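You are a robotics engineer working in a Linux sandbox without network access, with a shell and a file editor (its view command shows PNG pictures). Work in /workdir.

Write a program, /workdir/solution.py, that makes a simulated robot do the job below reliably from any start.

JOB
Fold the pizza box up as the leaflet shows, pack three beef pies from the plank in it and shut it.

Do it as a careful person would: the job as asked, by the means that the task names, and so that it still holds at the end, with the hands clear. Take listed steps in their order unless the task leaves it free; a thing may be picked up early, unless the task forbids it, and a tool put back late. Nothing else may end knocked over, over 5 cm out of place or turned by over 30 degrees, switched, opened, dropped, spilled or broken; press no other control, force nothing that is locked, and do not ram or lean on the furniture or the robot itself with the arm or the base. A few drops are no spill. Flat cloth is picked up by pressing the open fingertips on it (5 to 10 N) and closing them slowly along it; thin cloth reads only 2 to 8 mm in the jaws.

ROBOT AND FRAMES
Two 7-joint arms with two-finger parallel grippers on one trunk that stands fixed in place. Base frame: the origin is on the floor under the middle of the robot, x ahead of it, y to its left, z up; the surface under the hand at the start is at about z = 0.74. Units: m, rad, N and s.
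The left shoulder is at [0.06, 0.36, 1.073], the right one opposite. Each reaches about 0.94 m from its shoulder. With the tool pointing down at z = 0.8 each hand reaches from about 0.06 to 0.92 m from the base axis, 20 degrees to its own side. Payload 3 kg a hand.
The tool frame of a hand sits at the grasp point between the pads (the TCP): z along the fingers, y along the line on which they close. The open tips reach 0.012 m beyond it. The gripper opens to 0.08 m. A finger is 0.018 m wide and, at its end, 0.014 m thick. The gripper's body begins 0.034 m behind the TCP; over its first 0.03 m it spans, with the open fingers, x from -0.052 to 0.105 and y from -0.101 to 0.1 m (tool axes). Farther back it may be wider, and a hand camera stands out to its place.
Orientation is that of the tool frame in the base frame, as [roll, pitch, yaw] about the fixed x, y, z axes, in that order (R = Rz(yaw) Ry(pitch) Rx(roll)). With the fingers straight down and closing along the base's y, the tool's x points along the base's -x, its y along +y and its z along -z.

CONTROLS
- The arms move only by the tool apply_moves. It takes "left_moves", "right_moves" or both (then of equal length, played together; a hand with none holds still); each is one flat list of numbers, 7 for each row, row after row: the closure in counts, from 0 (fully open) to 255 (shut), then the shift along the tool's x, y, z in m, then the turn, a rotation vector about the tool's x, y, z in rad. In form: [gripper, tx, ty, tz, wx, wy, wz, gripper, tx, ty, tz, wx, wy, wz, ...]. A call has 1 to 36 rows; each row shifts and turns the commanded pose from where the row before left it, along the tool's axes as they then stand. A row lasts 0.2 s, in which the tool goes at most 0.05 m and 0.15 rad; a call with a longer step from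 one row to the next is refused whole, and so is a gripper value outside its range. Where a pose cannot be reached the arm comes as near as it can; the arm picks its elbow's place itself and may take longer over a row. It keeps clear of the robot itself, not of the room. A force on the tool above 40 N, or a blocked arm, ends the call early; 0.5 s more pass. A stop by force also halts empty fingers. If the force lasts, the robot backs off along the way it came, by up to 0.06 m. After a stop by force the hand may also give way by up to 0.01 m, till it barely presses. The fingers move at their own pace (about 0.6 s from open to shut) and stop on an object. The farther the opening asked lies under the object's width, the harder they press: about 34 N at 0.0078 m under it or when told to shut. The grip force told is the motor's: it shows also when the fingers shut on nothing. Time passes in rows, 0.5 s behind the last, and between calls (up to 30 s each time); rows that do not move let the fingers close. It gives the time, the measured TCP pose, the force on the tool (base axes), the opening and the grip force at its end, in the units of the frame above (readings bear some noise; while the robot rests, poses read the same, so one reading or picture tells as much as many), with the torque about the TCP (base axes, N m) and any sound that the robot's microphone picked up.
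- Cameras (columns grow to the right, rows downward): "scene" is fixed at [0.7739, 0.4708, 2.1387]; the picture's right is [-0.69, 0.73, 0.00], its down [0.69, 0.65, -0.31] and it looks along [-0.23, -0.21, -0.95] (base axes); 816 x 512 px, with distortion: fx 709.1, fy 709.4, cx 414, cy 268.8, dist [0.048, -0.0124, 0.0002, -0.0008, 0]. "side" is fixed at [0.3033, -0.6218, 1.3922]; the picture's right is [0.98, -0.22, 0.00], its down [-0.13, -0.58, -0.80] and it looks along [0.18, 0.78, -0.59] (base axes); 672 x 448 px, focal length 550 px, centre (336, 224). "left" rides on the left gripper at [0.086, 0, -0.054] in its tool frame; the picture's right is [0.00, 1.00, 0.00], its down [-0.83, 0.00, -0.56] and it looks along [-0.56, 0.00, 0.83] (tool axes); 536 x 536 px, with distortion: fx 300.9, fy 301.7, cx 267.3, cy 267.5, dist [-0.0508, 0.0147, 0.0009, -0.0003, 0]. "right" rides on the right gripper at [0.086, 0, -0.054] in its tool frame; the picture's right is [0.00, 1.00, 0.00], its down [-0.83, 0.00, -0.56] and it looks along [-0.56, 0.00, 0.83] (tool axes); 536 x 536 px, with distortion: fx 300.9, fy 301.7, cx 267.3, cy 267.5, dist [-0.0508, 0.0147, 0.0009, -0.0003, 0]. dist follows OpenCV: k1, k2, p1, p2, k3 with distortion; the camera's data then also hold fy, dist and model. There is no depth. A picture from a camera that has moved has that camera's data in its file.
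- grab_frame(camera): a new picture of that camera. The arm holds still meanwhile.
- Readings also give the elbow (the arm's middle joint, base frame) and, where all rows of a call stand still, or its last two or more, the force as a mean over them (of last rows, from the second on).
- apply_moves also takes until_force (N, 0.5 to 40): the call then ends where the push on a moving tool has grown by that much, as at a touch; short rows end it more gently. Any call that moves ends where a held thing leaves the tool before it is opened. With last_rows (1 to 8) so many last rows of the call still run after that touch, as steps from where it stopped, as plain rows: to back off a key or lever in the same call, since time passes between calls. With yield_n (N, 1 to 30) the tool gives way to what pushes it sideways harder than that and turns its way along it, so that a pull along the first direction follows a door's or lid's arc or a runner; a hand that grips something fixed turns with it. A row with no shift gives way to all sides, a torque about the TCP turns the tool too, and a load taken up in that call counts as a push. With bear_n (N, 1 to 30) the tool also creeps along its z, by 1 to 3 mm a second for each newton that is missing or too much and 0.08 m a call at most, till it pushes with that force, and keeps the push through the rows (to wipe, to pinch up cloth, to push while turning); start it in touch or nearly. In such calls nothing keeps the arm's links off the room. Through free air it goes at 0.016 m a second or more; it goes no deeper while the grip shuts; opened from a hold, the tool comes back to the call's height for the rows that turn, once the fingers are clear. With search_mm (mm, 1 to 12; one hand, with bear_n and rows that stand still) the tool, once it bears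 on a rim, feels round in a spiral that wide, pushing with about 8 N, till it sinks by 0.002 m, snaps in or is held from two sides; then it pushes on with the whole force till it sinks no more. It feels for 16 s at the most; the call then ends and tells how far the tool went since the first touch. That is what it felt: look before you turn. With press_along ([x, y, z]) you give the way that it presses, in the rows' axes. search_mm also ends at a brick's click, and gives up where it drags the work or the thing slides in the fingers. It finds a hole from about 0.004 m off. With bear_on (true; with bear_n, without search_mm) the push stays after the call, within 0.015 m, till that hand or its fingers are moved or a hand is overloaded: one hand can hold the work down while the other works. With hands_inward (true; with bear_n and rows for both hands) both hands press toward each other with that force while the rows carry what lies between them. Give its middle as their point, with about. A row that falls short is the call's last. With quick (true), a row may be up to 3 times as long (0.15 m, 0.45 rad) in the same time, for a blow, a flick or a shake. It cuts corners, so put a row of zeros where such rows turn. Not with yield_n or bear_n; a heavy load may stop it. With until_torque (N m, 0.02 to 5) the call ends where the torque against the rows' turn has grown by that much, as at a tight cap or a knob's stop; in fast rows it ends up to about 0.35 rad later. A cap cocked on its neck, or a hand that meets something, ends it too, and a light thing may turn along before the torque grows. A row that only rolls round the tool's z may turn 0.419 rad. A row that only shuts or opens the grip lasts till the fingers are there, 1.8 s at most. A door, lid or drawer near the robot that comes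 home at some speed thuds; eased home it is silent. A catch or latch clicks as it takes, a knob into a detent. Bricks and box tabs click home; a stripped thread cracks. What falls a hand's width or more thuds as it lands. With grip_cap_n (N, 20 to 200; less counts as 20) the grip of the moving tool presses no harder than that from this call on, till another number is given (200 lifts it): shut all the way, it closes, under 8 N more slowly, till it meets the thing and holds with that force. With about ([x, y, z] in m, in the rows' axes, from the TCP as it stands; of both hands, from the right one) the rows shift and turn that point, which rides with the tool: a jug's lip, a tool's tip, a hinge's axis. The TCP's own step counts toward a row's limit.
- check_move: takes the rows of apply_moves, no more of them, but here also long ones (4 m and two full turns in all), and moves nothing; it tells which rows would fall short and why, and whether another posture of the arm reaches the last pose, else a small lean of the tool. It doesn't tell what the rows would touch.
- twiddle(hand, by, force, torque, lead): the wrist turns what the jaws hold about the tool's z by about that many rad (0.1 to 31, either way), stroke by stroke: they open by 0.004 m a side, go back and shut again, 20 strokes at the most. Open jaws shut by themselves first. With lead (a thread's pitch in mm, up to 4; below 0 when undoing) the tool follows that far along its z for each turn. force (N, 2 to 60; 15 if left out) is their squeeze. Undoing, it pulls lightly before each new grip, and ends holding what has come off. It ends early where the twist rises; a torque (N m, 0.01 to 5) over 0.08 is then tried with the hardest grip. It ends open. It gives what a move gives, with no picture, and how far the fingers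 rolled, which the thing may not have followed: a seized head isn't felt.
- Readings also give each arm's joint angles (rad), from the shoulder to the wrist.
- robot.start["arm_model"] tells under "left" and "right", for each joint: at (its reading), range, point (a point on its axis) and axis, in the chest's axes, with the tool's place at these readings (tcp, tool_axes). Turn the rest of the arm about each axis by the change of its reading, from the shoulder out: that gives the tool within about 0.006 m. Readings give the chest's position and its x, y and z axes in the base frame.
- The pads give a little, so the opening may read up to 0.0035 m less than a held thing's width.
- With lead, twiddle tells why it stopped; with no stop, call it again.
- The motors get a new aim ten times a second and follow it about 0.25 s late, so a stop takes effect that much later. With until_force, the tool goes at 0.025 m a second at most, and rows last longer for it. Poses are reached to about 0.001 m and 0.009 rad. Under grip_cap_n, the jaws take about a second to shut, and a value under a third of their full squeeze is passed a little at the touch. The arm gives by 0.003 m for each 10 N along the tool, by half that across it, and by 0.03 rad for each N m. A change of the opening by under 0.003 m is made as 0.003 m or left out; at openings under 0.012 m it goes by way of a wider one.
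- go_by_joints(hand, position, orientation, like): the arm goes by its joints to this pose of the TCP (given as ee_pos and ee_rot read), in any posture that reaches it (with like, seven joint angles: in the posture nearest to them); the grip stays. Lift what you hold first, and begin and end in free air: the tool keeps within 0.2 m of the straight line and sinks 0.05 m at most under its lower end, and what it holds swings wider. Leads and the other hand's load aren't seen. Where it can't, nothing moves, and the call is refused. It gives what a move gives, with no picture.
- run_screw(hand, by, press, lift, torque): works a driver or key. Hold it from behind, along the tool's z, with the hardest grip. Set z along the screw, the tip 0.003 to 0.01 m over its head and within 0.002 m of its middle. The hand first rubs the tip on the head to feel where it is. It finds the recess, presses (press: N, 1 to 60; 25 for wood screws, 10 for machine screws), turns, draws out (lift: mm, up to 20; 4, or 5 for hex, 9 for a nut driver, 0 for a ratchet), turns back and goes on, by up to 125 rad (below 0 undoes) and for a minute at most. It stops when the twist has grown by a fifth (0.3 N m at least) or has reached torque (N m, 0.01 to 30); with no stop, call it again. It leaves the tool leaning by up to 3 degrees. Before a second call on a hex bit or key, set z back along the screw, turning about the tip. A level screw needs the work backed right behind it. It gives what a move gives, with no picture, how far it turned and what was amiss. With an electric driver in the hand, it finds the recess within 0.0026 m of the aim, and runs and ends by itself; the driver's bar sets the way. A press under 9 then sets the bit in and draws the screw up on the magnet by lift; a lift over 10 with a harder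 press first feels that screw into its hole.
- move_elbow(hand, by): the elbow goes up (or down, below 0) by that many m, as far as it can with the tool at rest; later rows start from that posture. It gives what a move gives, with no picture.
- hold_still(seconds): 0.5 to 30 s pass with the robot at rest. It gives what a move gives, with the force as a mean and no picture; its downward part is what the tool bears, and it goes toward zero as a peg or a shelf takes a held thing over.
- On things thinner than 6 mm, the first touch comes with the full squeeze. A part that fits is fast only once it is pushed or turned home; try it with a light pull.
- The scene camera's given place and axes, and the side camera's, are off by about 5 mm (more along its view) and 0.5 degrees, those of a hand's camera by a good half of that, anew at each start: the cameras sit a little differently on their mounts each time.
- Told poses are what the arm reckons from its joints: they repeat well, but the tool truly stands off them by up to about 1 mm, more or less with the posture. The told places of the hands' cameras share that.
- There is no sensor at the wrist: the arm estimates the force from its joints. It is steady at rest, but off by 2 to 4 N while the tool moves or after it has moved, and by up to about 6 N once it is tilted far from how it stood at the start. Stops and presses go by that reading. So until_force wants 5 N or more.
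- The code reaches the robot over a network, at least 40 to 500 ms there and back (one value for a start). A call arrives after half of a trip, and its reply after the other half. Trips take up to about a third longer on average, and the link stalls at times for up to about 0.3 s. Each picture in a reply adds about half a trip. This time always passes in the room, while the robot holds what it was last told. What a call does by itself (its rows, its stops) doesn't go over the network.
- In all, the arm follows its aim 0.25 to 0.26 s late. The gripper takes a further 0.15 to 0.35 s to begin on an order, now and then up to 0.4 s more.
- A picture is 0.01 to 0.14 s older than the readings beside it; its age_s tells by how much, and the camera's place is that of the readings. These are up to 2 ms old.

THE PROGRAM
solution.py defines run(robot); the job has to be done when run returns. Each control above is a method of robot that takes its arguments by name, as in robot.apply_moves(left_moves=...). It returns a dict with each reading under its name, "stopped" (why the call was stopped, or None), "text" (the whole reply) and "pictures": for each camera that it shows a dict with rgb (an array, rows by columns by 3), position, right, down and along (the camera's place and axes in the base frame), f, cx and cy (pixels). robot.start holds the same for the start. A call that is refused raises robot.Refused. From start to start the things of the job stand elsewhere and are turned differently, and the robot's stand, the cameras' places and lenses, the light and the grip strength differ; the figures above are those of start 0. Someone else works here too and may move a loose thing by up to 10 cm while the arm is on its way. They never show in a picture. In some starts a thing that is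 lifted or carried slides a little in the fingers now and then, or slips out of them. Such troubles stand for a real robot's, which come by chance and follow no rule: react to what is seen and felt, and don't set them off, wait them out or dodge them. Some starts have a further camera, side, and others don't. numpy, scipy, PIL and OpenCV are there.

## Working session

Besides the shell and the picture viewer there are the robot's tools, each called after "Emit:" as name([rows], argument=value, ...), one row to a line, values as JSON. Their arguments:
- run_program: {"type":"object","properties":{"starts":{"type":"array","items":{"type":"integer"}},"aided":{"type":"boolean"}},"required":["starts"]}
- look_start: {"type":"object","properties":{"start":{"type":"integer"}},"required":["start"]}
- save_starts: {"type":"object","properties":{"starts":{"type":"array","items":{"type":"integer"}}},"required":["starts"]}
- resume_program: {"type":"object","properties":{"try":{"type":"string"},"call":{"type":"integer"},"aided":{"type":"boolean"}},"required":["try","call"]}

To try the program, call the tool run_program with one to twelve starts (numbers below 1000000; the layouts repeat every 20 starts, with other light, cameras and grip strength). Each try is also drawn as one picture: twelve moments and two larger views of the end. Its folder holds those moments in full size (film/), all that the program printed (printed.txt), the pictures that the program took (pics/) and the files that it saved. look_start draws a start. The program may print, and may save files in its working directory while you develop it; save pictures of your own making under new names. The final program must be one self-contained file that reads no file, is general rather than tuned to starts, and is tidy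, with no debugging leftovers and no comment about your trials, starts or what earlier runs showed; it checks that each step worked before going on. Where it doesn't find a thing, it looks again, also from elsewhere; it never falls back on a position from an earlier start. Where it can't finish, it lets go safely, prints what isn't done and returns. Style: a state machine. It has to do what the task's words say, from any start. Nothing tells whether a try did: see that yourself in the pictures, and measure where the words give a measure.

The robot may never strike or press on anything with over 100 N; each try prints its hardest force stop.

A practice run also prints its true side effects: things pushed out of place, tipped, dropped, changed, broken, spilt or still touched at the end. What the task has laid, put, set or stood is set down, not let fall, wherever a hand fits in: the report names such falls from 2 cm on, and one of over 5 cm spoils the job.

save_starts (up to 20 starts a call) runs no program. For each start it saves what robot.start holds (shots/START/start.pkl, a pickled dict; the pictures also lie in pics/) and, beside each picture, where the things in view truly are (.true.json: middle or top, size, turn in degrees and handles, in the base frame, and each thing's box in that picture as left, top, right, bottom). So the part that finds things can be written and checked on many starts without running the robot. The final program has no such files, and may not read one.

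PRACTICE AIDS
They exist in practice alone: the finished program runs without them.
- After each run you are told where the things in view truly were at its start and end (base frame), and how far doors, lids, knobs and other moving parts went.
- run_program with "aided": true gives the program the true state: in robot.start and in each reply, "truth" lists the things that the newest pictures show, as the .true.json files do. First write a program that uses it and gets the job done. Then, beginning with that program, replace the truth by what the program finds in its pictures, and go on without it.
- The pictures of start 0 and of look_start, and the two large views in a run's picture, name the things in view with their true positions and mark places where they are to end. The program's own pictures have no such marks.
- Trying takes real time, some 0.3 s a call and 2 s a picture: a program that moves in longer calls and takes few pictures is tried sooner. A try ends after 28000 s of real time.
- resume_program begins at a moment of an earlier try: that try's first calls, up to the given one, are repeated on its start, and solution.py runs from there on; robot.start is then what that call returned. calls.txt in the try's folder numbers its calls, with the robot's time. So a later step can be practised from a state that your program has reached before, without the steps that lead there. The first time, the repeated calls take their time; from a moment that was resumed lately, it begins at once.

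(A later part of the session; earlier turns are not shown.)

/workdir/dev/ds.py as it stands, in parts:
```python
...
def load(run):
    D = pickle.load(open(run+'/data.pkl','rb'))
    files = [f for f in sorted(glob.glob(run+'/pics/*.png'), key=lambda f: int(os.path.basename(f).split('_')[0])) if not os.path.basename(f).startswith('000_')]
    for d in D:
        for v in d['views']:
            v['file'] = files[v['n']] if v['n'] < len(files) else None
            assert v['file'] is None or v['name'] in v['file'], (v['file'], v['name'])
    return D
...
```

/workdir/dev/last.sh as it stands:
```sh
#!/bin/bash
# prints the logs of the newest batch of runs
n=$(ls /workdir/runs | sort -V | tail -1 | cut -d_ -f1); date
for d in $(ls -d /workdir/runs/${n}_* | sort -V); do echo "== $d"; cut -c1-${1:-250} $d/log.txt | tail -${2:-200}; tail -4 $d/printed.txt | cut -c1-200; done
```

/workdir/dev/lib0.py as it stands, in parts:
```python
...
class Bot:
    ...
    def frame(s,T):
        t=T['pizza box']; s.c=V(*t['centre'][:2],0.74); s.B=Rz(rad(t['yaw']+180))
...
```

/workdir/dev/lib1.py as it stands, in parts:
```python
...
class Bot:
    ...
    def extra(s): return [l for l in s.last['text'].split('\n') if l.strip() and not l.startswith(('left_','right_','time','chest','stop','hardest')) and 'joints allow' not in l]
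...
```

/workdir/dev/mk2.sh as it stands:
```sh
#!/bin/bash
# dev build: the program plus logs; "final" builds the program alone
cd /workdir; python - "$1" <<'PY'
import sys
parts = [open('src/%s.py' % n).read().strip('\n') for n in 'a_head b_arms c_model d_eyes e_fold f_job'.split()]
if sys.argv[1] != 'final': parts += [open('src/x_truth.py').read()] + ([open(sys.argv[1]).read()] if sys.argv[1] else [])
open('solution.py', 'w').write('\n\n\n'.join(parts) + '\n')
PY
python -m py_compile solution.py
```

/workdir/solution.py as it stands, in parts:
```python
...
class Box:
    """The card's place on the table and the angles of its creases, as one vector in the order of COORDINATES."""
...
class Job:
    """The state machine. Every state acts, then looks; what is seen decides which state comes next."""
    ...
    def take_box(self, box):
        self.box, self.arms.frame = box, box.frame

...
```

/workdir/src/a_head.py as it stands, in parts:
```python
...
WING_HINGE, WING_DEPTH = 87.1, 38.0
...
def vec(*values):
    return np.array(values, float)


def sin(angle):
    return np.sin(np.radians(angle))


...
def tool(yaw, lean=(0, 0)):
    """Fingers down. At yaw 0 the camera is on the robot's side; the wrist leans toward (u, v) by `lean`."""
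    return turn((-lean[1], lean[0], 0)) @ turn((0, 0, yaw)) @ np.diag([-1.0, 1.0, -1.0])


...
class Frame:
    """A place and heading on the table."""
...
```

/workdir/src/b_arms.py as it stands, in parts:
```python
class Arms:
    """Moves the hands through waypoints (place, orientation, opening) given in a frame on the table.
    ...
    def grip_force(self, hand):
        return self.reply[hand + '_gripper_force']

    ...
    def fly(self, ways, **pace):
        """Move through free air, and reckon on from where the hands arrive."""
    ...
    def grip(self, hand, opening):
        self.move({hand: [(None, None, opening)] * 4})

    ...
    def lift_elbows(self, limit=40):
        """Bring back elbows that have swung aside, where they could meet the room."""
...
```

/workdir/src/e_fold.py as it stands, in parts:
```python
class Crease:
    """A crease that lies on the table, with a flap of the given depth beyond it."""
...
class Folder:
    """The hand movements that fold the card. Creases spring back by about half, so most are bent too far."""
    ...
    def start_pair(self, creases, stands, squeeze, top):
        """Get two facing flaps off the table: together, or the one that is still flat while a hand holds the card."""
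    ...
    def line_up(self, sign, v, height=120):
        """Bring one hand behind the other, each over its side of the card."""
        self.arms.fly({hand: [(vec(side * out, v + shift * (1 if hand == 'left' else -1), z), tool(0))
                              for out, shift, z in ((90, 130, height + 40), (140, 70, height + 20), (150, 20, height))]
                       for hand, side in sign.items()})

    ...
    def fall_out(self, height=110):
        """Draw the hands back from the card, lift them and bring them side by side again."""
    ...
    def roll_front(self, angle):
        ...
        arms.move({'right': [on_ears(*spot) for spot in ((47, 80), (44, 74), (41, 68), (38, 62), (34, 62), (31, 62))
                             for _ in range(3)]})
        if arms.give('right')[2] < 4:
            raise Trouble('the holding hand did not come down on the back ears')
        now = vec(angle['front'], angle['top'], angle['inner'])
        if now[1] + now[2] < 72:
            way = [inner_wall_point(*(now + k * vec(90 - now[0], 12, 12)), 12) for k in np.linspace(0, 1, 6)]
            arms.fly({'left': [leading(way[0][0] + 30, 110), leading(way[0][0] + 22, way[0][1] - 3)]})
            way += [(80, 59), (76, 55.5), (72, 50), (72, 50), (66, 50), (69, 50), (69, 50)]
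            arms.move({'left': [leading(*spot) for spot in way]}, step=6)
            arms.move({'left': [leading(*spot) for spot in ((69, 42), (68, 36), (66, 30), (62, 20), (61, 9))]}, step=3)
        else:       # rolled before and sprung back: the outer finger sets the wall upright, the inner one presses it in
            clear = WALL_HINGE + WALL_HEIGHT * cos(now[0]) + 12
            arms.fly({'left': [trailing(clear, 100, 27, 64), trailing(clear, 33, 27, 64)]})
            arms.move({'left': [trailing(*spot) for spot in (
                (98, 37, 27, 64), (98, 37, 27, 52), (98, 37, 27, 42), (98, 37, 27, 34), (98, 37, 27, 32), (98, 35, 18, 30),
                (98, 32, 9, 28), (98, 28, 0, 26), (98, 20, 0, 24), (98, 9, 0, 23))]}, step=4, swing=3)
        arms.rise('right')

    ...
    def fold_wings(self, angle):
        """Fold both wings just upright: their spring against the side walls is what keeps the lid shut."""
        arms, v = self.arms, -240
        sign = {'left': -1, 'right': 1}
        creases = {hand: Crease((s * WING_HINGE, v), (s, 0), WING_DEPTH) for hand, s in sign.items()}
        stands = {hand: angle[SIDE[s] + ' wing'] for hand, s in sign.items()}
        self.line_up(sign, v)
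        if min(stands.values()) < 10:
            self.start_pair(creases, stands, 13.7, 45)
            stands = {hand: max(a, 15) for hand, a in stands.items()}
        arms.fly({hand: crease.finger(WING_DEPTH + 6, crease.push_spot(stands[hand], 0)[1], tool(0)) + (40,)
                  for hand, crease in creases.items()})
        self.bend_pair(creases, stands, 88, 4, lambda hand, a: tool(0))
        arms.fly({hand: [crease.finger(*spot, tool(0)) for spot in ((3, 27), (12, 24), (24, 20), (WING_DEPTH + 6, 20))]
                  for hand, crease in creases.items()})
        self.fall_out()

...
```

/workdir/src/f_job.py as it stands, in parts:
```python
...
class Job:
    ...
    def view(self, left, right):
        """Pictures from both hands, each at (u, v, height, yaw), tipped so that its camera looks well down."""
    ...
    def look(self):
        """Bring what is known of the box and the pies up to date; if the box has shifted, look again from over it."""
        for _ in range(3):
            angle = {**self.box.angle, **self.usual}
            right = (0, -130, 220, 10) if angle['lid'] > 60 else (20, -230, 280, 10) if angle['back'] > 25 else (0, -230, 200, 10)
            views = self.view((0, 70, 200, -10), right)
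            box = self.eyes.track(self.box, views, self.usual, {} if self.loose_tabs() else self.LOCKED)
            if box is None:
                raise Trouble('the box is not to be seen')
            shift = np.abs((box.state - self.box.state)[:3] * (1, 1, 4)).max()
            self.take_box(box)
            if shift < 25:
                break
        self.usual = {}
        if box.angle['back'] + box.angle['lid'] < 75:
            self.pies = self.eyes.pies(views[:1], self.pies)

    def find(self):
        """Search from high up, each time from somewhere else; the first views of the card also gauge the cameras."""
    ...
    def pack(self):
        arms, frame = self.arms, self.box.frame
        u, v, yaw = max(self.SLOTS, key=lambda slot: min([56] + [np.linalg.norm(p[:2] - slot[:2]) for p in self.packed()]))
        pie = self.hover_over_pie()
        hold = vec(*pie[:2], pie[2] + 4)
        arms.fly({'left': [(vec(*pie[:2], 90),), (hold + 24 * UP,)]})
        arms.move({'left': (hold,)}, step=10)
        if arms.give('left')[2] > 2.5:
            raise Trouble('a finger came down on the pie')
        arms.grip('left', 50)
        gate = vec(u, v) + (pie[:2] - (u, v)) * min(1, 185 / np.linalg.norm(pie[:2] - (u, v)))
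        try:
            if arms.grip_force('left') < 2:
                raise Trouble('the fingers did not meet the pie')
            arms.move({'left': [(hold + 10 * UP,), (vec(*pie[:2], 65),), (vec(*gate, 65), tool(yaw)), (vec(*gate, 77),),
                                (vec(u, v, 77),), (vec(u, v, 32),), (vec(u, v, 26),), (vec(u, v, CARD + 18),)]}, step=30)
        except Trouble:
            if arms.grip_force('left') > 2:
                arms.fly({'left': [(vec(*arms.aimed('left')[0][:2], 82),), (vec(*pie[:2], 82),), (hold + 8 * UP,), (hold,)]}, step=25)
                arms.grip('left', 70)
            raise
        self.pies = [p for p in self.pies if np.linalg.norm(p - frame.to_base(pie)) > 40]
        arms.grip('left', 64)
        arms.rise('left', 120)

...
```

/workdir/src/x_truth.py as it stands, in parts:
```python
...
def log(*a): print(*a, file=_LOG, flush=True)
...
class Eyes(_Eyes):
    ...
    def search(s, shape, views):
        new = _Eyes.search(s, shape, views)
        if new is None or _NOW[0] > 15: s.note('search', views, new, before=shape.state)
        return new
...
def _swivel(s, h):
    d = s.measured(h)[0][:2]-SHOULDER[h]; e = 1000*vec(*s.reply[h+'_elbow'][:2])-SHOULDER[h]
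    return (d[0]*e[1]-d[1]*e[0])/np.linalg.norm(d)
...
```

```bash
cd /workdir; python - <<'E'
import pickle,glob,numpy as np
for r in sorted(glob.glob('runs/07[48]_*')):
    D=pickle.load(open(r+'/data.pkl','rb'))
    for d in D:
        if d['tag']=='front' and 'angle' in d:
            a=d['angle']; print(r, np.round(d['pose']), 'true', a['front'],a['top'],a['inner'], 'ears', a['far front ear'], a['near front ear'], 'sides', a['far side'], a['near side'], 'seen', None if d.get('seen') is None else np.round(d['seen'][3:6]))
E
for r in runs/078_start{8,9,10,11}; do echo $r; grep "roll_front" $r/trace.txt | cut -c1-200 | head -8; done
```

```text
runs/074_start0 [439. -19.  -0.] true 36.8 1.4 34.3 ears 91.0 90.9 sides 76.1 76.0 seen None
runs/074_start2 [499. -20.   1.] true 35.3 4.2 33.7 ears 91.4 91.5 sides 76.7 75.1 seen None
runs/074_start3 [440. -19.   0.] true 35.8 1.3 34.7 ears 91.2 91.0 sides 76.9 75.4 seen None
runs/074_start4 [441. -20.   0.] true 38.9 4.3 30.9 ears 91.0 90.7 sides 77.9 74.2 seen None
runs/074_start5 [438. -18.   0.] true 38.4 1.4 33.4 ears 90.7 90.4 sides 77.0 74.7 seen None
runs/074_start6 [438. -20.   1.] true 37.0 1.3 32.7 ears 90.1 92.1 sides 76.1 76.4 seen None
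runs/074_start7 [438. -20.   0.] true 38.1 1.3 34.4 ears 90.7 92.1 sides 75.1 76.1 seen None
runs/078_start10 [502. -18.   0.] true 33.8 5.8 33.6 ears 90.1 90.8 sides 76.6 75.1 seen [32.  8. 35.]
runs/078_start11 [560. -18.   1.] true 33.1 7.8 30.5 ears 91.1 91.1 sides 75.9 75.8 seen [31.  5. 36.]
runs/078_start8 [438. -39.   0.] true 37.3 3.7 30.8 ears 90.3 91.6 sides 76.9 76.3 seen [36.  2. 35.]
runs/078_start9 [438. -21.   0.] true 36.1 1.4 36.4 ears 90.5 91.6 sides 76.3 76.2 seen [35.  6. 34.]
runs/078_start8
211 roll_front/roll l[-0 215 141] e[-0 -0.2 0.8] F[-1 -1 1] w23 g0 r[-0 -93 137] e[-0.3 0 0 ] F[1 0 1] w80 g0 elb -1 -9 y324 
212 roll_front/roll r[-1 -93 66] e[-0.5 0.2 0.1] F[0 1 1] w80 g0 elb -1 -37 y324 
217 roll_front/roll r[1 -92 52] e[1.3 1.1 9.4] F[-5 1 27] w59 g0 elb -1 -40 y324 fS=87 nS=89
218 roll_front/roll l[-1 194 54] e[-0.7 0.9 -0.2] F[-2 1 0] w23 g0 elb 44 -40 y319 fBe=92 nBe=93
224 roll_front/roll l[2 93 65] e[1.7 -1.3 3 ] F[-0 1 9] w23 g0 elb 52 -40 y284 top=56 inner=44 front=91 fFe=98 nFe=98
228 roll_front/roll l[1 86 22] e[1 -0.5 0.8] F[-2 2 6] w24 g4 elb 55 -42 y264 inner=72 front=89 top=90 fFe=90 nFe=90 fS=89
230 rise/roll_front r[0 -94 110] e[0.4 -0.5 -0.2] F[2 2 0] w62 g0 elb 56 -22 y264 nBe=91 fBe=91
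runs/078_start9
188 roll_front/roll l[-0 214 141] e[-0.2 -0.9 0.6] F[1 0 -0] w23 g0 r[0 -94 137] e[0.3 -0.8 -0.2] F[-2 -1 0] w80 g0 elb -4 -13 y326 
189 roll_front/roll r[-1 -93 66] e[-0.6 0.5 0.3] F[-2 0 -1] w80 g0 elb -4 -42 y326 
193 roll_front/roll r[1 -92 52] e[1.5 1.6 8.5] F[-7 -0 24] w58 g0 elb -4 -45 y326 fBe=93 nBe=93 fS=88 nS=90
195 roll_front/roll l[-1 194 54] e[-0.5 0.5 0.6] F[-1 1 1] w23 g0 elb 47 -45 y330 
201 roll_front/roll l[2 93 65] e[1.6 -1.3 3.4] F[1 -1 7] w23 g0 elb 55 -45 y296 top=51 inner=51 front=91 nFe=96 fFe=95
205 roll_front/roll l[0 86 22] e[0.4 -0.2 1.4] F[-2 1 7] w20 g19 elb 61 -45 y278 inner=84 top=80 nFe=90 fFe=90 fBe=96 nBe=95
207 rise/roll_front r[0 -93 110] e[0.5 -0.1 -0.2] F[-1 0 0] w63 g0 elb 59 -27 y276 inner=81 front=88 top=82 nBe=91 fBe=91 nS=89
runs/078_start10
254 roll_front/roll l[0 215 140] e[0.3 0.3 0 ] F[0 1 -1] w22 g0 r[1 -93 137] e[0.5 -0.1 0.1] F[-0 -1 1] w80 g0 elb 2 -23 y321 
255 roll_front/roll r[-1 -93 66] e[-0.6 0 0.2] F[-1 -0 0] w80 g0 elb 2 -37 y321 
259 roll_front/roll r[1 -92 53] e[1.3 0.9 10.3] F[-6 -1 24] w59 g0 elb 2 -37 y321 fS=86 nS=88
260 roll_front/roll l[-1 196 52] e[-1.2 0.8 0.4] F[0 -0 -0] w22 g0 elb 8 -37 y294 
266 roll_front/roll l[1 93 66] e[1 -1.4 4.4] F[0 3 8] w22 g0 elb 12 -37 y259 top=43 inner=51 front=91 fBe=93 fFe=101 nFe=102
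STOP 269 roll_front/roll l[3 88 64] e[0 0 0] F[-0 1 5] w22 g0 elb 13 -37 y258 top=51 fFe=94 nFe=94
283 roll_front/roll l[-1 215 141] e[-0.7 0.4 0.8] F[1 0 -2] w23 g0 r[-0 -93 137] e[-0 0.2 -0.3] F[-1 -1 1] w80 g0 elb 1 -23 y318 
284 roll_front/roll r[-0 -93 66] e[-0.4 0.2 0.3] F[-0 0 1] w80 g0 elb 1 -37 y318 
runs/078_start11
273 roll_front/roll l[-0 215 140] e[-0.3 0.1 -0.5] F[2 1 -2] w23 g0 r[-0 -93 136] e[-0.1 -0.3 -1.5] F[-0 -1 1] w80 g0 elb 14 -48 y325 
274 roll_front/roll r[-0 -93 66] e[-0.4 0.2 0.4] F[-2 0 1] w80 g0 elb 14 -63 y325 
278 roll_front/roll r[1 -92 53] e[1.4 1.1 9.8] F[-5 -0 21] w58 g0 elb 14 -63 y325 fBe=92 nBe=94 fS=88 nS=89
280 roll_front/roll l[-0 196 50] e[-0.4 0 0.4] F[1 -1 -2] w23 g0 elb 23 -63 y307 
286 roll_front/roll l[2 95 67] e[1.6 0 4.6] F[1 5 11] w22 g0 elb 25 -64 y270 top=49 inner=44 front=91 fBe=94 nBe=96 nFe=108 fFe=108
STOP 288 roll_front/roll l[3 92 65] e[0 0 0] F[0 1 5] w22 g0 elb 27 -63 y271 top=60 inner=38 fBe=95 fFe=99 nFe=100
303 roll_front/roll l[-0 215 140] e[-0.5 -0.1 0.5] F[2 -1 -1] w23 g0 r[0 -92 137] e[0.2 1.2 0.5] F[-1 0 1] w80 g0 elb 11 -48 y319 
304 roll_front/roll r[1 -93 66] e[1.1 -0 0 ] F[-1 -0 1] w80 g0 elb 11 -60 y319 
```

```bash
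cd /workdir; head -30 runs/078_start11/calls.txt | cut -c1-150; cat > dev/rs.py <<'E'
"""rs.py RUN TAG[:k] [extra.py] : builds solution.py so that it resumes after the k-th look with that tag; prints the call"""
import sys, pickle, re, subprocess, numpy as np
run = '/workdir/runs/'+sys.argv[1]; tag, _, k = sys.argv[2].partition(':')
D = pickle.load(open(run+'/data.pkl','rb')); idx = [i for i, d in enumerate(D) if d['tag'] == tag][int(k or -1)]; d = D[idx]
grabs = [l for l in open(run+'/calls.txt') if 'grab_frame' in l]; lines = open(run+'/calls.txt').read().splitlines()
call = int(re.match(r'\s*(\d+)', grabs[d['views'][-1]['n']]).group(1))
while 'grab_frame' in [l for l in lines if re.match(r'\s*%d\b'%call, l)][0]: call -= 1
pies = [list(p) for p in D[0]['pies']] if D[0].get('pies') else []
locked = d['angle']['front'] > 85 and d['angle']['inner'] > 90
src = '''
def _find(self):
    self.take_box(Box(%r)); self.eyes.mounts = {h: np.array(m) for h, m in %r.items()}; self.calibrated = True
    self.clicks_before_roll = %r; self.work_x = %r; self.pies = [np.array(p) for p in %r]; Job.find = _find0
_find0 = Job.find; Job.find = _find
''' % ([float(x) for x in d['seen']], {h: [float(x) for x in m] for h, m in d['mounts'].items()}, -2 if locked else None, float(d['seen'][0]), [[float(x) for x in p] for p in pies])
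open('/tmp/rs_extra.py','w').write(src + (open(sys.argv[3]).read() if len(sys.argv) > 3 else ''))
subprocess.run(['/workdir/dev/mk2.sh','/tmp/rs_extra.py']); print('call', call, np.round(d['seen']))
E
python dev/rs.py 078_start11 front
```

```text
1 2.5 s apply_moves
2 2.6 s grab_frame
3 2.8 s grab_frame
4 10.6 s apply_moves
5 10.7 s grab_frame
6 10.9 s grab_frame
7 14.7 s apply_moves
8 14.8 s grab_frame
9 14.9 s grab_frame
10 18.4 s apply_moves
11 18.5 s grab_frame
12 18.7 s grab_frame
13 20.9 s apply_moves
14 21.0 s grab_frame
15 21.2 s grab_frame
16 24.9 s apply_moves
17 26.3 s apply_moves
18 28.7 s apply_moves
19 29.9 s apply_moves
20 30.9 s apply_moves
21 32.2 s apply_moves
22 34.8 s apply_moves
23 36.0 s apply_moves
24 37.1 s apply_moves
25 38.5 s apply_moves
26 41.1 s apply_moves
27 42.3 s apply_moves
28 43.3 s apply_moves
29 44.7 s apply_moves
30 47.1 s apply_moves
call 133 [560. -18.   1.  31.   5.  36.  -0.  -0.   0.  76.   2.  93.  90.  76.
   3.  96.  92.]
```

```bash
cd /workdir; python - <<'E'
import re
def sub(f, a, b, n=1):
    s = open(f).read(); assert s.count(a) >= 1, a; open(f,'w').write(s.replace(a, b) if n == 0 else s.replace(a, b, n))
f='src/e_fold.py'
sub(f, '''        arms, v = self.arms, -240
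        sign = {'left': -1, 'right': 1}
        creases = {hand: Crease((s * WING_HINGE, v), (s, 0), WING_DEPTH) for hand, s in sign.items()}
''', '''        arms, v, stagger = self.arms, -250, 21      # staggered, the right wrist passes beside the left one
        sign = {'left': -1, 'right': 1}
        creases = {hand: Crease((s * WING_HINGE, v - s * stagger), (s, 0), WING_DEPTH) for hand, s in sign.items()}
''')
f='src/f_job.py'
sub(f, '''            angle = {**self.box.angle, **self.usual}
            right = (0, -130, 220, 10) if angle['lid'] > 60 else (20, -230, 280, 10) if angle['back'] > 25 else (0, -230, 200, 10)
            views = self.view((0, 70, 200, -10), right)
''', '''            z = 270 if max(self.box.angle['back'], self.usual.get('back', 0)) > 25 else 200
            views = self.view((70, 20, z, -85), (70, -280, z, -60)) + self.view((0, 70, z, -10), (0, -220, z, 10))
''')
sub(f, "self.eyes.pies(views[:1], self.pies)\n\n    def find(", "self.eyes.pies(views[::2], self.pies)\n\n    def find(")
sub(f, "arms.grip('left', 50)", "arms.grip('left', 46)")
sub(f, "if arms.grip_force('left') < 2:", "if arms.grip_force('left') < 1.2:")
sub(f, "if arms.grip_force('left') > 2:", "if arms.grip_force('left') > 1.2:")
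E
cat > dev/y2.py <<'E'
def _stop(self): raise SystemExit
Job.flap = _stop
E
python dev/rs.py 078_start8 roll dev/y2.py;  python dev/rs.py 078_start11 roll:1 dev/y2.py; python dev/rs.py 078_start8 roll dev/y2.py
```

```text
call 115 [438. -39.   0.  90.  80.  99.   0.  -0.   2.  89.   2.  90.  91.  89.
   4.  90.  89.]
call 159 [559. -29.   2.  90.  80.  99.  -0.  -0.   1.  89.   2.  90.  90.  89.
   3.  90.  92.]
call 115 [438. -39.   0.  90.  80.  99.   0.  -0.   2.  89.   2.  90.  91.  89.
   4.  90.  89.]
```

Emit:
resume_program(try="078_start8", call=115, aided=true)

```text
start 8: the program ran to its end; ended at 283 s after 23 calls; force stops 0; side effects: none; picture: runs/080_start8/film.png
truly, at the start (base frame, m): pizza box middle [0.439, 0.03, 0.741], turned -164.0 degrees; beef pie middle [0.529, 0.37, 0.766], turned 69.0 degrees; pizza box inside top [0.44, 0.028, 0.743], turned -164.0 degrees; beef pie middle [0.566, 0.279, 0.766], turned 109.0 degrees; beef pie middle [0.472, 0.45, 0.766], turned 29.0 degrees; plank middle [0.524, 0.367, 0.746], turned -151.0 degrees; pizza box back wall middle [0.472, -0.086, 0.741], turned to -0.0 degrees (shut 90.0, open 0.0); pizza box left back ear middle [0.583, -0.054, 0.741], turned to 0.0 degrees (shut 90.0, open 0.0); pizza box inner wall middle [0.391, 0.198, 0.741], turned to 0.0 degrees (shut 90.0, open 0.0); pizza box left side middle [0.55, 0.062, 0.741], turned to 0.0 degrees (shut 90.0, open 0.0); pizza box right back ear middle [0.361, -0.117, 0.741], turned to 0.0 degrees (shut 90.0, open 0.0); pizza box wall top middle [0.399, 0.173, 0.741], turned to -0.0 degrees (shut 90.0, open 0.0); pizza box lid middle [0.504, -0.197, 0.741], turned to 0.0 degrees (shut 90.0, open 0.0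); pizza box right side middle [0.328, -0.002, 0.741], turned to 0.0 degrees (shut 90.0, open 0.0); pizza box left lid wing middle [0.606, -0.172, 0.741], turned to 0.0 degrees (shut 90.0, open 0.0); pizza box left front ear middle [0.517, 0.179, 0.741], turned to -0.0 degrees (shut 90.0, open 0.0)
truly, at the end (base frame, m): pizza box middle [0.442, -0.038, 0.741], turned 180.0 degrees; beef pie middle [0.529, 0.37, 0.766], turned 69.0 degrees; pizza box inside top [0.442, -0.039, 0.743], turned 180.0 degrees; beef pie middle [0.566, 0.279, 0.766], turned 109.0 degrees; beef pie middle [0.472, 0.45, 0.766], turned 29.0 degrees; pizza box wall top middle [0.443, 0.056, 0.79], turned to 80.6 degrees (shut 90.0, open 0.0); pizza box inner wall middle [0.443, 0.052, 0.767], turned to 98.4 degrees (shut 90.0, open 0.0); pizza box front wall middle [0.443, 0.059, 0.766], turned to 89.5 degrees (shut 90.0, open 0.0); pizza box right front ear middle [0.38, 0.056, 0.766], turned to 89.6 degrees (shut 90.0, open 0.0); pizza box left front ear middle [0.506, 0.056, 0.766], turned to 89.6 degrees (shut 90.0, open 0.0); pizza box lid middle [0.442, -0.274, 0.742], turned to -0.0 degrees (shut 90.0, open 0.0); pizza box right side middle [0.35, -0.037, 0.766], turned to 88.7 degrees (shut 90.0, open 0.0); pizza box right lid wing middle [0.341, -0.277, 0.754], turned to 42.8 degrees (shut 90.0, open 0.0); pizza box left side middle [0.535, -0.038, 0.766], turned to 88.8 degrees (shut 90.0, open 0.0); pizza box left lid wing middle [0.542, -0.277, 0.755], turned to 45.5 degrees (shut 90.0, open 0.0); pizza box back wall middle [0.442, -0.158, 0.742], turned to 0.0 degrees (shut 90.0, open 0.0)
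truly, parts that move: pizza box back wall turns from 90 (shut) to 0 (open) degrees: -0 at the start, -0.6 to 0.3 on the way, 0 at the end; pizza box left back ear turns from 90 (shut) to 0 (open) degrees: 0 at the start, -5.2 to 156.2 on the way, 90 at the end; pizza box inner wall turns from 90 (shut) to 0 (open) degrees: 0 at the start, 0 to 109.3 on the way, 98.4 at the end; pizza box left side turns from 90 (shut) to 0 (open) degrees: 0 at the start, 0 to 137.9 on the way, 88.8 at the end; pizza box right back ear turns from 90 (shut) to 0 (open) degrees: 0 at the start, -3.7 to 157 on the way, 90.4 at the end; pizza box wall top turns from 90 (shut) to 0 (open) degrees: -0 at the start, -0.2 to 89.9 on the way, 80.6 at the end; pizza box lid turns from 90 (shut) to 0 (open) degrees: 0 at the start, -0.6 to 0.4 on the way, -0 at the end; pizza box right side turns from 90 (shut) to 0 (open) degrees: 0 at the start, 0 to 136.9 on the way, 88.7 at the end
```

```bash
cd /workdir; dev/last.sh 200; cut -c1-190 runs/080*/trace.txt
```

```text
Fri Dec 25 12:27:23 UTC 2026
== /workdir/runs/080_start8
find          t=253 box 438 -39 0.4 front=90 top=80 inner=99 flap=2 fS=89 fW=3 fFe=90 fBe=91 nS=89 nW=3 nFe=90 nBe=89
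wings         t=282 box 442 -38 -0.3 flap=0 fW=44 nW=41
248 view/look l[70 20 201] e[-0.3 0.2 0.6] F[-1 1 -0] w80 g0 r[70 -281 199] e[0.1 -0.9 -0.6] F[3 2 -0] w80 g0 elb 54 -9 y268 fS=89 top=81 fFe=90 inner=98 front=90 fBe=90 nFe=90 nS=89
253 view/look l[1 71 200] e[0.9 1.4 -0.1] F[-0 1 -1] w80 g0 r[-0 -219 201] e[-0.2 1 0.6] F[1 2 1] w80 g0 elb 31 6 y291 nBe=90
257 line_up/fold_wings l[-150 -231 120] e[-0.1 -1.3 -0.2] F[-1 1 -1] w80 g0 r[149 -270 119] e[-0.5 -0.4 -0.8] F[2 -0 2] w80 g0 elb 53 -24 y140 
259 feel_table/buckle l[-138 -228 16] e[-0.6 1 0.6] F[-1 -0 1] w40 g0 r[138 -271 16] e[0.1 -0.3 0.6] F[1 1 -0] w40 g0 elb 67 -24 y115 
261 feel_table/buckle l[-138 -230 13] e[0 -0.7 3 ] F[-2 2 8] w40 g1 r[138 -271 13] e[0.4 0.1 2.8] F[-3 -0 7] w40 g0 elb 67 -24 y113 
263 buckle/start_pair l[-135 -229 16] e[-7.1 0.1 -2.3] F[-16 1 -0] w40 g0 r[133 -273 17] e[5.4 -1.6 1.3] F[17 -2 -1] w40 g0 elb 69 -22 y115 fW=2
267 buckle/start_pair l[-141 -229 24] e[0 -0.3 -1.3] F[-0 -0 1] w40 g0 r[141 -272 24] e[0 -0.5 -0.7] F[0 1 0] w40 g0 elb 67 9 y116 nW=14 fW=16
268 fold_wings/wings l[-140 -229 13] e[-0.4 -0.4 -1.2] F[-2 0 -1] w40 g0 r[140 -272 13] e[0.1 -1 -0.8] F[1 2 1] w40 g0 elb 50 8 y107 
270 bend_pair/fold_wings l[-122 -230 34] e[-6.4 -0.9 1.3] F[-12 1 3] w40 g0 r[120 -271 38] e[4.7 0.3 4.5] F[12 -2 5] w40 g0 elb 50 7 y114 nW=48 fW=58
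272 bend_pair/fold_wings l[-97 -230 43] e[-1.7 -1 2.2] F[-7 0 3] w40 g0 r[97 -270 42] e[2.5 0.8 1.9] F[9 2 1] w40 g0 elb 35 7 y112 nW=88 fW=93
274 fold_wings/wings l[-140 -228 32] e[0.5 0.7 0.3] F[-0 0 -0] w40 g0 r[140 -271 32] e[0.1 0.4 0.2] F[1 2 -1] w40 g0 elb 35 7 y107 nW=43 fW=46
276 fall_out/fold_wings l[-76 -98 140] e[-0.2 0.3 -0.5] F[-1 -0 -1] w40 g0 r[75 -400 140] e[-0.7 0.5 0.5] F[2 2 0] w40 g0 elb 24 5 y209 
279 view/look l[70 19 201] e[-0.4 -0.9 0.9] F[-3 -0 -2] w80 g0 r[71 -280 200] e[1.5 -0.2 0.2] F[2 1 -1] w80 g0 elb 17 -8 y242 
282 view/look l[1 71 199] e[0.6 0.8 -0.7] F[-2 -2 -0] w80 g0 r[-0 -220 200] e[-0.5 -0.3 -0.1] F[0 0 0] w80 g0 elb 20 0 y282 
```

```bash
cd /workdir; for r in runs/07[3-8]_*; do echo -n "$r: "; grep "roll_front" $r/trace.txt | sed -n 5,6p | cut -c20-200 | tr '\n' '|'; echo; done
```

```text
runs/073_start4: 
runs/074_start0:  l[1 94 66] e[0.8 -0.8 4.4] F[1 1 10] w22 elb 24 -44 y272 top=44 inner=52 front=91 nFe=98 fFe=98| l[-0 86 23] e[-0 -0.5 2.3] F[1 3 6] w23 elb 26 -44 y251 inner=85 top=76 nFe=91 fFe=91 fBe=95 nBe=97 fS=88|
runs/074_start1: 
runs/074_start2:  l[1 94 66] e[1.3 -0.3 4.4] F[-0 4 10] w23 elb 2 -10 y251 top=45 inner=52 front=91 fBe=94 nBe=95 fFe=102 nFe=102| l[1 87 23] e[1 0.5 2.5] F[-1 2 7] w24 elb 3 -10 y234 inner=66 front=89 top=94 fFe=90 nFe=90|
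runs/074_start3:  l[2 93 65] e[1.5 -1.1 3 ] F[1 1 7] w23 elb 64 -42 y304 top=55 inner=47 front=91 fFe=96 nFe=96| l[1 86 23] e[1.4 -0.7 2.1] F[1 1 7] w24 elb 69 -42 y286 inner=63 front=89 top=96 fFe=90 nFe=90 fBe=95 nBe=95|
runs/074_start4:  l[2 93 66] e[1.7 -1.3 4.1] F[3 -1 8] w23 elb 53 -50 y295 top=46 inner=48 front=90| l[1 86 22] e[0.9 -0.2 1 ] F[1 -0 5] w24 elb 58 -50 y276 inner=72 top=89 fBe=95|
runs/074_start5:  l[1 94 65] e[0.7 -0.3 3.4] F[1 1 10] w23 elb 53 -74 y296 top=51 inner=48 front=91 fBe=93 nBe=93 fFe=99 nFe=99| l[-1 86 24] e[-0.6 -0.2 2.7] F[0 -1 9] w24 elb 59 -74 y278 inner=62 front=89 top=97 fFe=90 nFe=90|
runs/074_start6:  l[1 92 65] e[0.6 -2.3 2.8] F[2 0 9] w23 elb 65 -34 y304 top=52 inner=50 front=91 fBe=96 nBe=95 fFe=93| l[-0 86 23] e[-0 -0.2 2.3] F[-0 2 7] w22 elb 70 -33 y286 inner=78 top=85 fFe=91 fS=89|
runs/074_start7:  l[1 93 66] e[0.5 -1 4.1] F[2 1 9] w23 elb 50 -50 y293 top=46 inner=53 front=91 nBe=93 fBe=93 nFe=96 fFe=95| l[-0 87 28] e[-0.1 0.3 7.5] F[-2 7 20] w21 elb 54 -50 y276 inner=72 top=89 nFe=90 fFe=91|
runs/075_start5: 
runs/076_start3:  l[-0 87 21] e[-0 0 0.3] F[1 1 1] w23 elb -17 -91 y228 inner=59 front=10 fFe=91 nFe=91 fS=82| l[-0 87 21] e[-0 0 0.3] F[1 1 1] w23 elb -17 -91 y228 |
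runs/077_start3:  l[1 87 22] e[0.6 0.5 0.5] F[2 -1 3] w23 elb -28 -50 y209 inner=93 front=88 top=72 nFe=90 fBe=96 nBe=97| r[-0 -93 109] e[-0.1 -0 -0.6] F[0 -0 -1] w62 elb -28 -32 y209 inner=88 top=75 nBe=92 fBe=91 fS=89 nS=89|
runs/078_start10:  l[1 93 66] e[1 -1.4 4.4] F[0 3 8] w22 g0 elb 12 -37 y259 top=43 inner=51 front=91 fBe=93 fFe=101 nFe=102|/roll l[3 88 64] e[0 0 0] F[-0 1 5] w22 g0 elb 13 -37 y258 top=51 fFe=94 nFe=94|
runs/078_start11:  l[2 95 67] e[1.6 0 4.6] F[1 5 11] w22 g0 elb 25 -64 y270 top=49 inner=44 front=91 fBe=94 nBe=96 nFe=108 fFe=108|/roll l[3 92 65] e[0 0 0] F[0 1 5] w22 g0 elb 27 -63 y271 top=60 inner=38 fBe=95 fFe=99 nFe=100|
runs/078_start8:  l[2 93 65] e[1.7 -1.3 3 ] F[-0 1 9] w23 g0 elb 52 -40 y284 top=56 inner=44 front=91 fFe=98 nFe=98| l[1 86 22] e[1 -0.5 0.8] F[-2 2 6] w24 g4 elb 55 -42 y264 inner=72 front=89 top=90 fFe=90 nFe=90 fS=89|
runs/078_start9:  l[2 93 65] e[1.6 -1.3 3.4] F[1 -1 7] w23 g0 elb 55 -45 y296 top=51 inner=51 front=91 nFe=96 fFe=95| l[0 86 22] e[0.4 -0.2 1.4] F[-2 1 7] w20 g19 elb 61 -45 y278 inner=84 top=80 nFe=90 fFe=90 fBe=96 nBe=95|
```

```bash
cd /workdir; sed -i 's/(72, 50), (72, 50), (66, 50), (69, 50), (69, 50)\]/(72, 50), (72, 50), (65, 50), (65, 50), (70, 50), (70, 50)]/; s/((69, 42), (68, 36), (66, 30), (62, 20), (61, 9))/((70, 42), (68, 36), (66, 30), (62, 20), (61, 9))/' src/e_fold.py; cat > dev/y2.py <<'E'
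def _stop(self): raise SystemExit
Job.flap = _stop
_w0 = Job.wings
def _w(self):
    Job.wings = _w0; f = self.folder; v, st = -250, 21; sign = {'left': -1, 'right': 1}
    creases = {hand: Crease((s * WING_HINGE, v - s * st), (s, 0), WING_DEPTH) for hand, s in sign.items()}
    f.line_up(sign, v); f.start_pair(creases, {'left': 0, 'right': 30}, 13.7, 60); f.fall_out(); self.usual = {'near wing': 25}
Job.wings = _w
E
python dev/rs.py 078_start11 front dev/y2.py
```

```text
call 133 [560. -18.   1.  31.   5.  36.  -0.  -0.   0.  76.   2.  93.  90.  76.
   3.  96.  92.]
```

Emit:
resume_program(try="078_start11", call=133, aided=true)

```text
start 11: the program ran to its end; ended at 412 s after 78 calls; force stops 0; side effects: none; picture: runs/081_start11/film.png
truly, at the start (base frame, m): pizza box middle [0.67, 0.062, 0.741], turned 142.0 degrees; beef pie middle [0.676, 0.449, 0.766], turned -50.0 degrees; pizza box inside top [0.669, 0.061, 0.743], turned 142.0 degrees; beef pie middle [0.578, 0.461, 0.766], turned -10.0 degrees; beef pie middle [0.774, 0.46, 0.766], turned -90.0 degrees; pizza box back wall middle [0.597, -0.033, 0.741], turned to -0.0 degrees (shut 90.0, open 0.0); pizza box right back ear middle [0.506, 0.038, 0.741], turned to 0.0 degrees (shut 90.0, open 0.0); pizza box left back ear middle [0.688, -0.103, 0.741], turned to 0.0 degrees (shut 90.0, open 0.0); pizza box lid middle [0.526, -0.124, 0.741], turned to 0.0 degrees (shut 90.0, open 0.0); pizza box right side middle [0.579, 0.133, 0.741], turned to 0.0 degrees (shut 90.0, open 0.0); pizza box left side middle [0.762, -0.008, 0.741], turned to 0.0 degrees (shut 90.0, open 0.0); pizza box right lid wing middle [0.44, -0.062, 0.741], turned to 0.0 degrees (shut 90.0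, open 0.0); pizza box left lid wing middle [0.608, -0.192, 0.741], turned to 0.0 degrees (shut 90.0, open 0.0); pizza box front wall middle [0.744, 0.158, 0.741], turned to -0.0 degrees (shut 90.0, open 0.0); pizza box right front ear middle [0.654, 0.23, 0.741], turned to -0.0 degrees (shut 90.0, open 0.0); pizza box wall top middle [0.761, 0.18, 0.741], turned to -0.0 degrees (shut 90.0, open 0.0)
truly, at the end (base frame, m): pizza box middle [0.564, -0.013, 0.741], turned -178.0 degrees; beef pie middle [0.676, 0.449, 0.766], turned -50.0 degrees; pizza box inside top [0.564, -0.015, 0.743], turned -178.0 degrees; beef pie middle [0.578, 0.461, 0.766], turned -10.0 degrees; beef pie middle [0.774, 0.46, 0.766], turned -90.0 degrees; pizza box wall top middle [0.562, 0.081, 0.79], turned to 79.5 degrees (shut 90.0, open 0.0); pizza box inner wall middle [0.562, 0.077, 0.767], turned to 99.5 degrees (shut 90.0, open 0.0); pizza box front wall middle [0.562, 0.084, 0.766], turned to 89.5 degrees (shut 90.0, open 0.0); pizza box right front ear middle [0.499, 0.079, 0.766], turned to 89.6 degrees (shut 90.0, open 0.0); pizza box left front ear middle [0.624, 0.082, 0.766], turned to 89.6 degrees (shut 90.0, open 0.0); pizza box lid middle [0.571, -0.249, 0.742], turned to -0.0 degrees (shut 90.0, open 0.0); pizza box right side middle [0.472, -0.015, 0.766], turned to 88.7 degrees (shut 90.0, open 0.0); pizza box left side middle [0.656, -0.01, 0.766], turned to 88.7 degrees (shut 90.0, open 0.0); pizza box left lid wing middle [0.671, -0.25, 0.755], turned to 44.0 degrees (shut 90.0, open 0.0); pizza box right lid wing middle [0.47, -0.255, 0.755], turned to 44.3 degrees (shut 90.0, open 0.0); pizza box back wall middle [0.568, -0.134, 0.742], turned to 0.0 degrees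 (shut 90.0, open 0.0)
truly, parts that move: pizza box back wall turns from 90 (shut) to 0 (open) degrees: -0 at the start, -0.4 to 0.2 on the way, 0 at the end; pizza box right back ear turns from 90 (shut) to 0 (open) degrees: 0 at the start, -1.2 to 158.4 on the way, 91.1 at the end; pizza box left back ear turns from 90 (shut) to 0 (open) degrees: 0 at the start, -4.5 to 155.4 on the way, 89.5 at the end; pizza box lid turns from 90 (shut) to 0 (open) degrees: 0 at the start, -0.6 to 0.3 on the way, -0 at the end; pizza box right side turns from 90 (shut) to 0 (open) degrees: 0 at the start, 0 to 135.2 on the way, 88.7 at the end; pizza box left side turns from 90 (shut) to 0 (open) degrees: 0 at the start, 0 to 137.5 on the way, 88.7 at the end; pizza box right lid wing turns from 90 (shut) to 0 (open) degrees: 0 at the start, 0 to 90.7 on the way, 44.3 at the end; pizza box left lid wing turns from 90 (shut) to 0 (open) degrees: 0 at the start, 0 to 90.2 on the way, 44 at the end
While folding the wings: out of reach
While folding the wings: out of reach
While folding the wings: out of reach
```

```bash
cd /workdir; dev/last.sh 200; grep -v "view/look" runs/081*/trace.txt | cut -c1-190
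```

```text
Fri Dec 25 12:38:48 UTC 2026
== /workdir/runs/081_start11
find          t=275 box 560 -18 0.9 front=31 top=6 inner=36 fS=77 fW=2 fFe=93 fBe=90 nS=76 nFe=96 nBe=92
  NOTE t=306 heard: click, click
roll          t=318 box 559 -16 1.3 front=90 top=80 inner=99 fS=89 fFe=90 nS=89 nFe=90
STOP 327 feel_table/lift_edge l[-149 -229 114] e[0 0 0] F[2 0 -0] w20 g0 elb 35 -73 y141 
     left hand out of reach, approached as far as the arm can: row 1 (row 1: the arm would meet the other arm; short by 0.032 m and 0.052 rad)
  TROUBLE out of reach
wings         t=339 box 559 -16 1.3 
STOP 351 buckle/start_pair l[-137 -230 15] e[0 0 0] F[-17 3 -3] w40 g0 r[131 -273 16] e[0 0 0] F[17 -2 0] w40 g0 elb 46 28 y122 nW=2 fW=2
     left hand out of reach, approached as far as the arm can: row 1 (row 1: the arm would meet the other arm; short by 0.005 m and 0.0 rad)
  TROUBLE out of reach
wings         t=363 box 561 -13 1.4 
STOP 377 buckle/start_pair l[-129 -232 34] e[0 0 0] F[-19 4 5] w40 g0 r[125 -273 39] e[0 0 0] F[16 -3 8] w40 g0 elb -63 28 y68 nW=29 fW=37
     left hand out of reach, approached as far as the arm can: row 12 (row 12: the arm would meet the other arm; short by 0.004 m and 0.0 rad)
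  TROUBLE out of reach
wings         t=391 box 562 -13 2.3 fW=14 nW=16
wings         t=411 box 564 -12 1.9 fW=43 nW=43
While folding the wings: out of reach
While folding the wings: out of reach
While folding the wings: out of reach
279 roll_front/roll l[-0 215 140] e[-0.4 0.2 0 ] F[2 -1 -0] w23 g0 r[0 -93 139] e[0.1 0.5 1.6] F[-2 1 2] w80 g0 elb 13 -52 y325 
280 roll_front/roll r[-1 -93 65] e[-0.7 0.6 -1 ] F[-2 -0 1] w80 g0 elb 12 -63 y324 
285 roll_front/roll r[2 -92 53] e[2.1 1.2 10 ] F[-5 -2 21] w58 g0 elb 12 -64 y324 nBe=94 fS=87 nS=88
286 roll_front/roll l[1 195 50] e[0.6 -0.7 0.2] F[2 -1 1] w23 g0 elb 21 -65 y305 fBe=92
292 roll_front/roll l[1 95 66] e[1 -1 4.5] F[2 0 9] w23 g0 elb 28 -66 y273 top=50 inner=46 front=89
296 roll_front/roll l[-0 86 22] e[-0.3 -0.4 1.3] F[3 2 4] w24 g3 elb 29 -65 y258 inner=73 top=88 fS=89
298 rise/roll_front r[1 -94 110] e[0.9 -0.6 0.3] F[-1 2 1] w62 g0 elb 29 -58 y258 nBe=92 fBe=90
303 seat_tabs/roll l[-2 93 24] e[-1.5 0.1 -0.7] F[2 -0 0] w9 g10 elb 28 -58 y261 inner=111 top=69
305 seat_tabs/roll l[-0 92 18] e[-0.3 -0.7 2.9] F[2 0 7] w9 g5 elb 28 -58 y259 inner=101 top=80
306 seat_tabs/roll l[-0 92 18] e[-0.1 -0.8 6.6] F[-2 3 17] w9 g5 elb 28 -58 y259 
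308 seat_tabs/roll l[-2 93 25] e[-1.7 0.1 -1.1] F[1 0 -0] w71 g0 elb 29 -58 y262 
310 seat_tabs/roll l[-1 94 119] e[-1.2 0.8 -0.6] F[1 -0 -2] w71 g0 elb 23 -58 y283 
322 line_up/_w l[-150 -230 121] e[0.4 -0.3 0.6] F[0 1 -2] w80 g0 r[149 -270 121] e[-1.1 -0.3 0.6] F[-1 0 1] w80 g0 elb 33 -23 y142 
324 press/start_pair r[68 -270 19] e[0.4 0.5 -0.6] F[-2 0 1] w80 g0 elb 33 -73 y142 
326 press/start_pair r[68 -270 16] e[0.7 0.5 8.8] F[-10 -2 21] w80 g0 elb 33 -73 y142 
STOP 327 feel_table/lift_edge l[-149 -229 114] e[0 0 0] F[2 0 -0] w20 g0 elb 35 -73 y141 
328 back_out/let_go r[68 -270 19] e[0 0.4 0.5] F[-2 0 1] w80 g0 elb 35 -79 y141 
331 fall_out/let_go l[-75 -100 159] e[1.1 -0.9 0.3] F[0 -1 -1] w80 g0 r[75 -401 139] e[-1.1 -1.2 -0.8] F[-1 -1 1] w80 g0 elb 28 -57 y214 
343 line_up/fold_wings l[-151 -230 121] e[-1.3 -0.3 0.9] F[0 0 0] w80 g0 r[151 -270 121] e[1 -0.2 1.4] F[-1 1 2] w80 g0 elb 34 -30 y142 
346 feel_table/buckle l[-137 -229 17] e[0.5 0.4 0.8] F[1 1 -1] w40 g0 r[138 -271 16] e[-0.2 0.4 -0.3] F[-1 -0 1] w40 g0 elb 45 16 y122 
348 feel_table/buckle l[-138 -229 13] e[0.2 0.1 2.4] F[-1 6 7] w39 g0 r[138 -271 13] e[-0.3 -0.3 2.6] F[-6 -0 7] w40 g0 elb 45 16 y122 
350 buckle/start_pair l[-135 -230 15] e[-7.4 -0.9 -2.8] F[-12 2 -0] w40 g0 r[133 -273 18] e[4.8 -1.9 2.4] F[12 -2 -1] w40 g0 elb 45 16 y122 
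STOP 351 buckle/start_pair l[-137 -230 15] e[0 0 0] F[-17 3 -3] w40 g0 r[131 -273 16] e[0 0 0] F[17 -2 0] w40 g0 elb 46 28 y122 nW=2 fW=2
354 back_out/let_go l[-134 -228 17] e[3.5 0.5 0.7] F[-9 0 -1] w40 g0 r[135 -270 13] e[-3 1 -2.2] F[9 -1 0] w40 g0 elb 43 28 y122 fW=0
357 fall_out/let_go l[-72 -97 142] e[4.1 0.7 2.3] F[1 -0 -2] w40 g0 r[75 -400 140] e[-1.3 -0.3 -0.5] F[-1 0 2] w40 g0 elb 25 27 y209 
368 line_up/fold_wings l[-152 -230 120] e[-2 0.4 0.1] F[1 -0 -1] w80 g0 r[150 -270 120] e[0.2 -0.1 -0.1] F[-1 0 2] w80 g0 elb 33 26 y143 
369 feel_table/buckle l[-138 -228 16] e[0.2 1.2 -0.3] F[1 -1 0] w40 g0 r[137 -272 15] e[-0.8 -0.6 -0.5] F[-1 -1 1] w40 g0 elb 44 28 y123 
371 feel_table/buckle l[-138 -229 13] e[-0.3 -0.3 2.6] F[-1 4 6] w39 g0 r[138 -271 13] e[0.1 0 2.9] F[-2 -1 5] w40 g0 elb 44 27 y122 
373 buckle/start_pair l[-134 -230 16] e[-6.6 -1 -1.8] F[-10 2 0] w40 g0 r[133 -273 19] e[5.6 -2 2.8] F[12 -1 0] w40 g0 elb 43 28 y122 
STOP 377 buckle/start_pair l[-129 -232 34] e[0 0 0] F[-19 4 5] w40 g0 r[125 -273 39] e[0 0 0] F[16 -3 8] w40 g0 elb -63 28 y68 nW=29 fW=37
380 back_out/let_go l[-109 -227 22] e[10.5 2.2 0.4] F[-1 0 3] w40 g0 r[111 -268 19] e[-8.3 3 -6.1] F[-1 2 2] w40 g0 elb -65 53 y68 nW=13 fW=8
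382 fall_out/let_go l[-78 -97 139] e[-2.1 -0 -1 ] F[2 -0 1] w40 g0 r[76 -399 139] e[-0.2 -0.5 -0.5] F[-2 -0 1] w40 g0 elb -95 44 y131 nW=16 fW=11
396 line_up/fold_wings l[-149 -230 121] e[0.6 -0.1 1 ] F[1 -0 0] w80 g0 r[150 -271 121] e[0.2 -1 0.6] F[-1 1 2] w80 g0 elb -33 45 y108 
397 fold_wings/wings l[-140 -229 15] e[0.1 -0.1 0.8] F[0 -1 1] w40 g0 r[140 -270 13] e[0.2 1 -0.5] F[-2 1 1] w40 g0 elb -32 50 y84 
399 bend_pair/fold_wings l[-121 -231 35] e[-6 -1.7 2.3] F[-12 1 6] w40 g0 r[119 -272 38] e[3.8 -0.8 5.1] F[10 0 7] w40 g0 elb -30 51 y89 nW=53 fW=54
401 bend_pair/fold_wings l[-97 -230 41] e[-2.5 -1.2 0.9] F[-6 -1 1] w40 g0 r[96 -271 43] e[1.3 -0.3 2.5] F[3 -0 3] w40 g0 elb -29 50 y91 nW=91 fW=90
402 fold_wings/wings l[-140 -229 32] e[0.4 0.4 -0.2] F[4 0 -1] w40 g0 r[140 -271 33] e[-0.1 -0.3 0.6] F[-1 1 3] w40 g0 elb -35 48 y86 nW=44 fW=44
404 fall_out/fold_wings l[-77 -99 139] e[-0.6 0.1 -0.5] F[1 -1 -1] w40 g0 r[75 -401 140] e[-1.3 -0.1 -0.1] F[-0 0 1] w40 g0 elb -37 42 y167 
```

```bash
cd /workdir; cat > dev/y3.py <<'E'
def margin(robot, arms, f, v, st, z=45):
    sign = {'left': -1, 'right': 1}
    f.line_up(sign, v)
    arms.fly({h: (vec(s*145, v-s*st, z), tool(0, (-6*s, 0)), 40) for h, s in sign.items()})
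    rows = {}
    for h, s in sign.items():
        r = arms.aim[h][1]; d = r.T @ arms.frame.axes @ vec(-s*2.5, 0, 0)/1000
        rows[h+'_moves'] = [float(x) for _ in range(26) for x in (128, *d, 0, 0, 0)]
    t = robot.check_move(**rows)['text']; m = re.search(r'rows? (\d+)', t)
    out = '%d(%.0f,%.0f)' % (145-2.5*int(m.group(1)) if m and 'short' in t else 80, _swivel(arms,'left'), _swivel(arms,'right'))
    f.fall_out(); return out, t
def run(robot):
    arms = Arms(robot); f = Folder(arms); first = True
    for x in (435, 555):
        for y, th, st in ((-20,0,0), (-20,0,21), (-20,0,32), (20,0,21), (60,0,21), (-20,-6,21), (-20,-12,21), (20,-12,21)):
            arms.frame = Frame(x - 250*sin(th), y, th)
            try:
                arms.fly({'left': (vec(0,70,200), tool(-10,(20,-3))), 'right': (vec(0,-220,200), tool(10,(20,3)))}); arms.lift_elbows()
                o, t = margin(robot, arms, f, -250, st); log(x, y, th, st, o)
                if first: log(t[:400]); first = False
            except Trouble as e:
                log(x, y, th, st, 'T', e); f.fall_out()
E
dev/mk2.sh dev/y3.py
```

```text
(no output)
```

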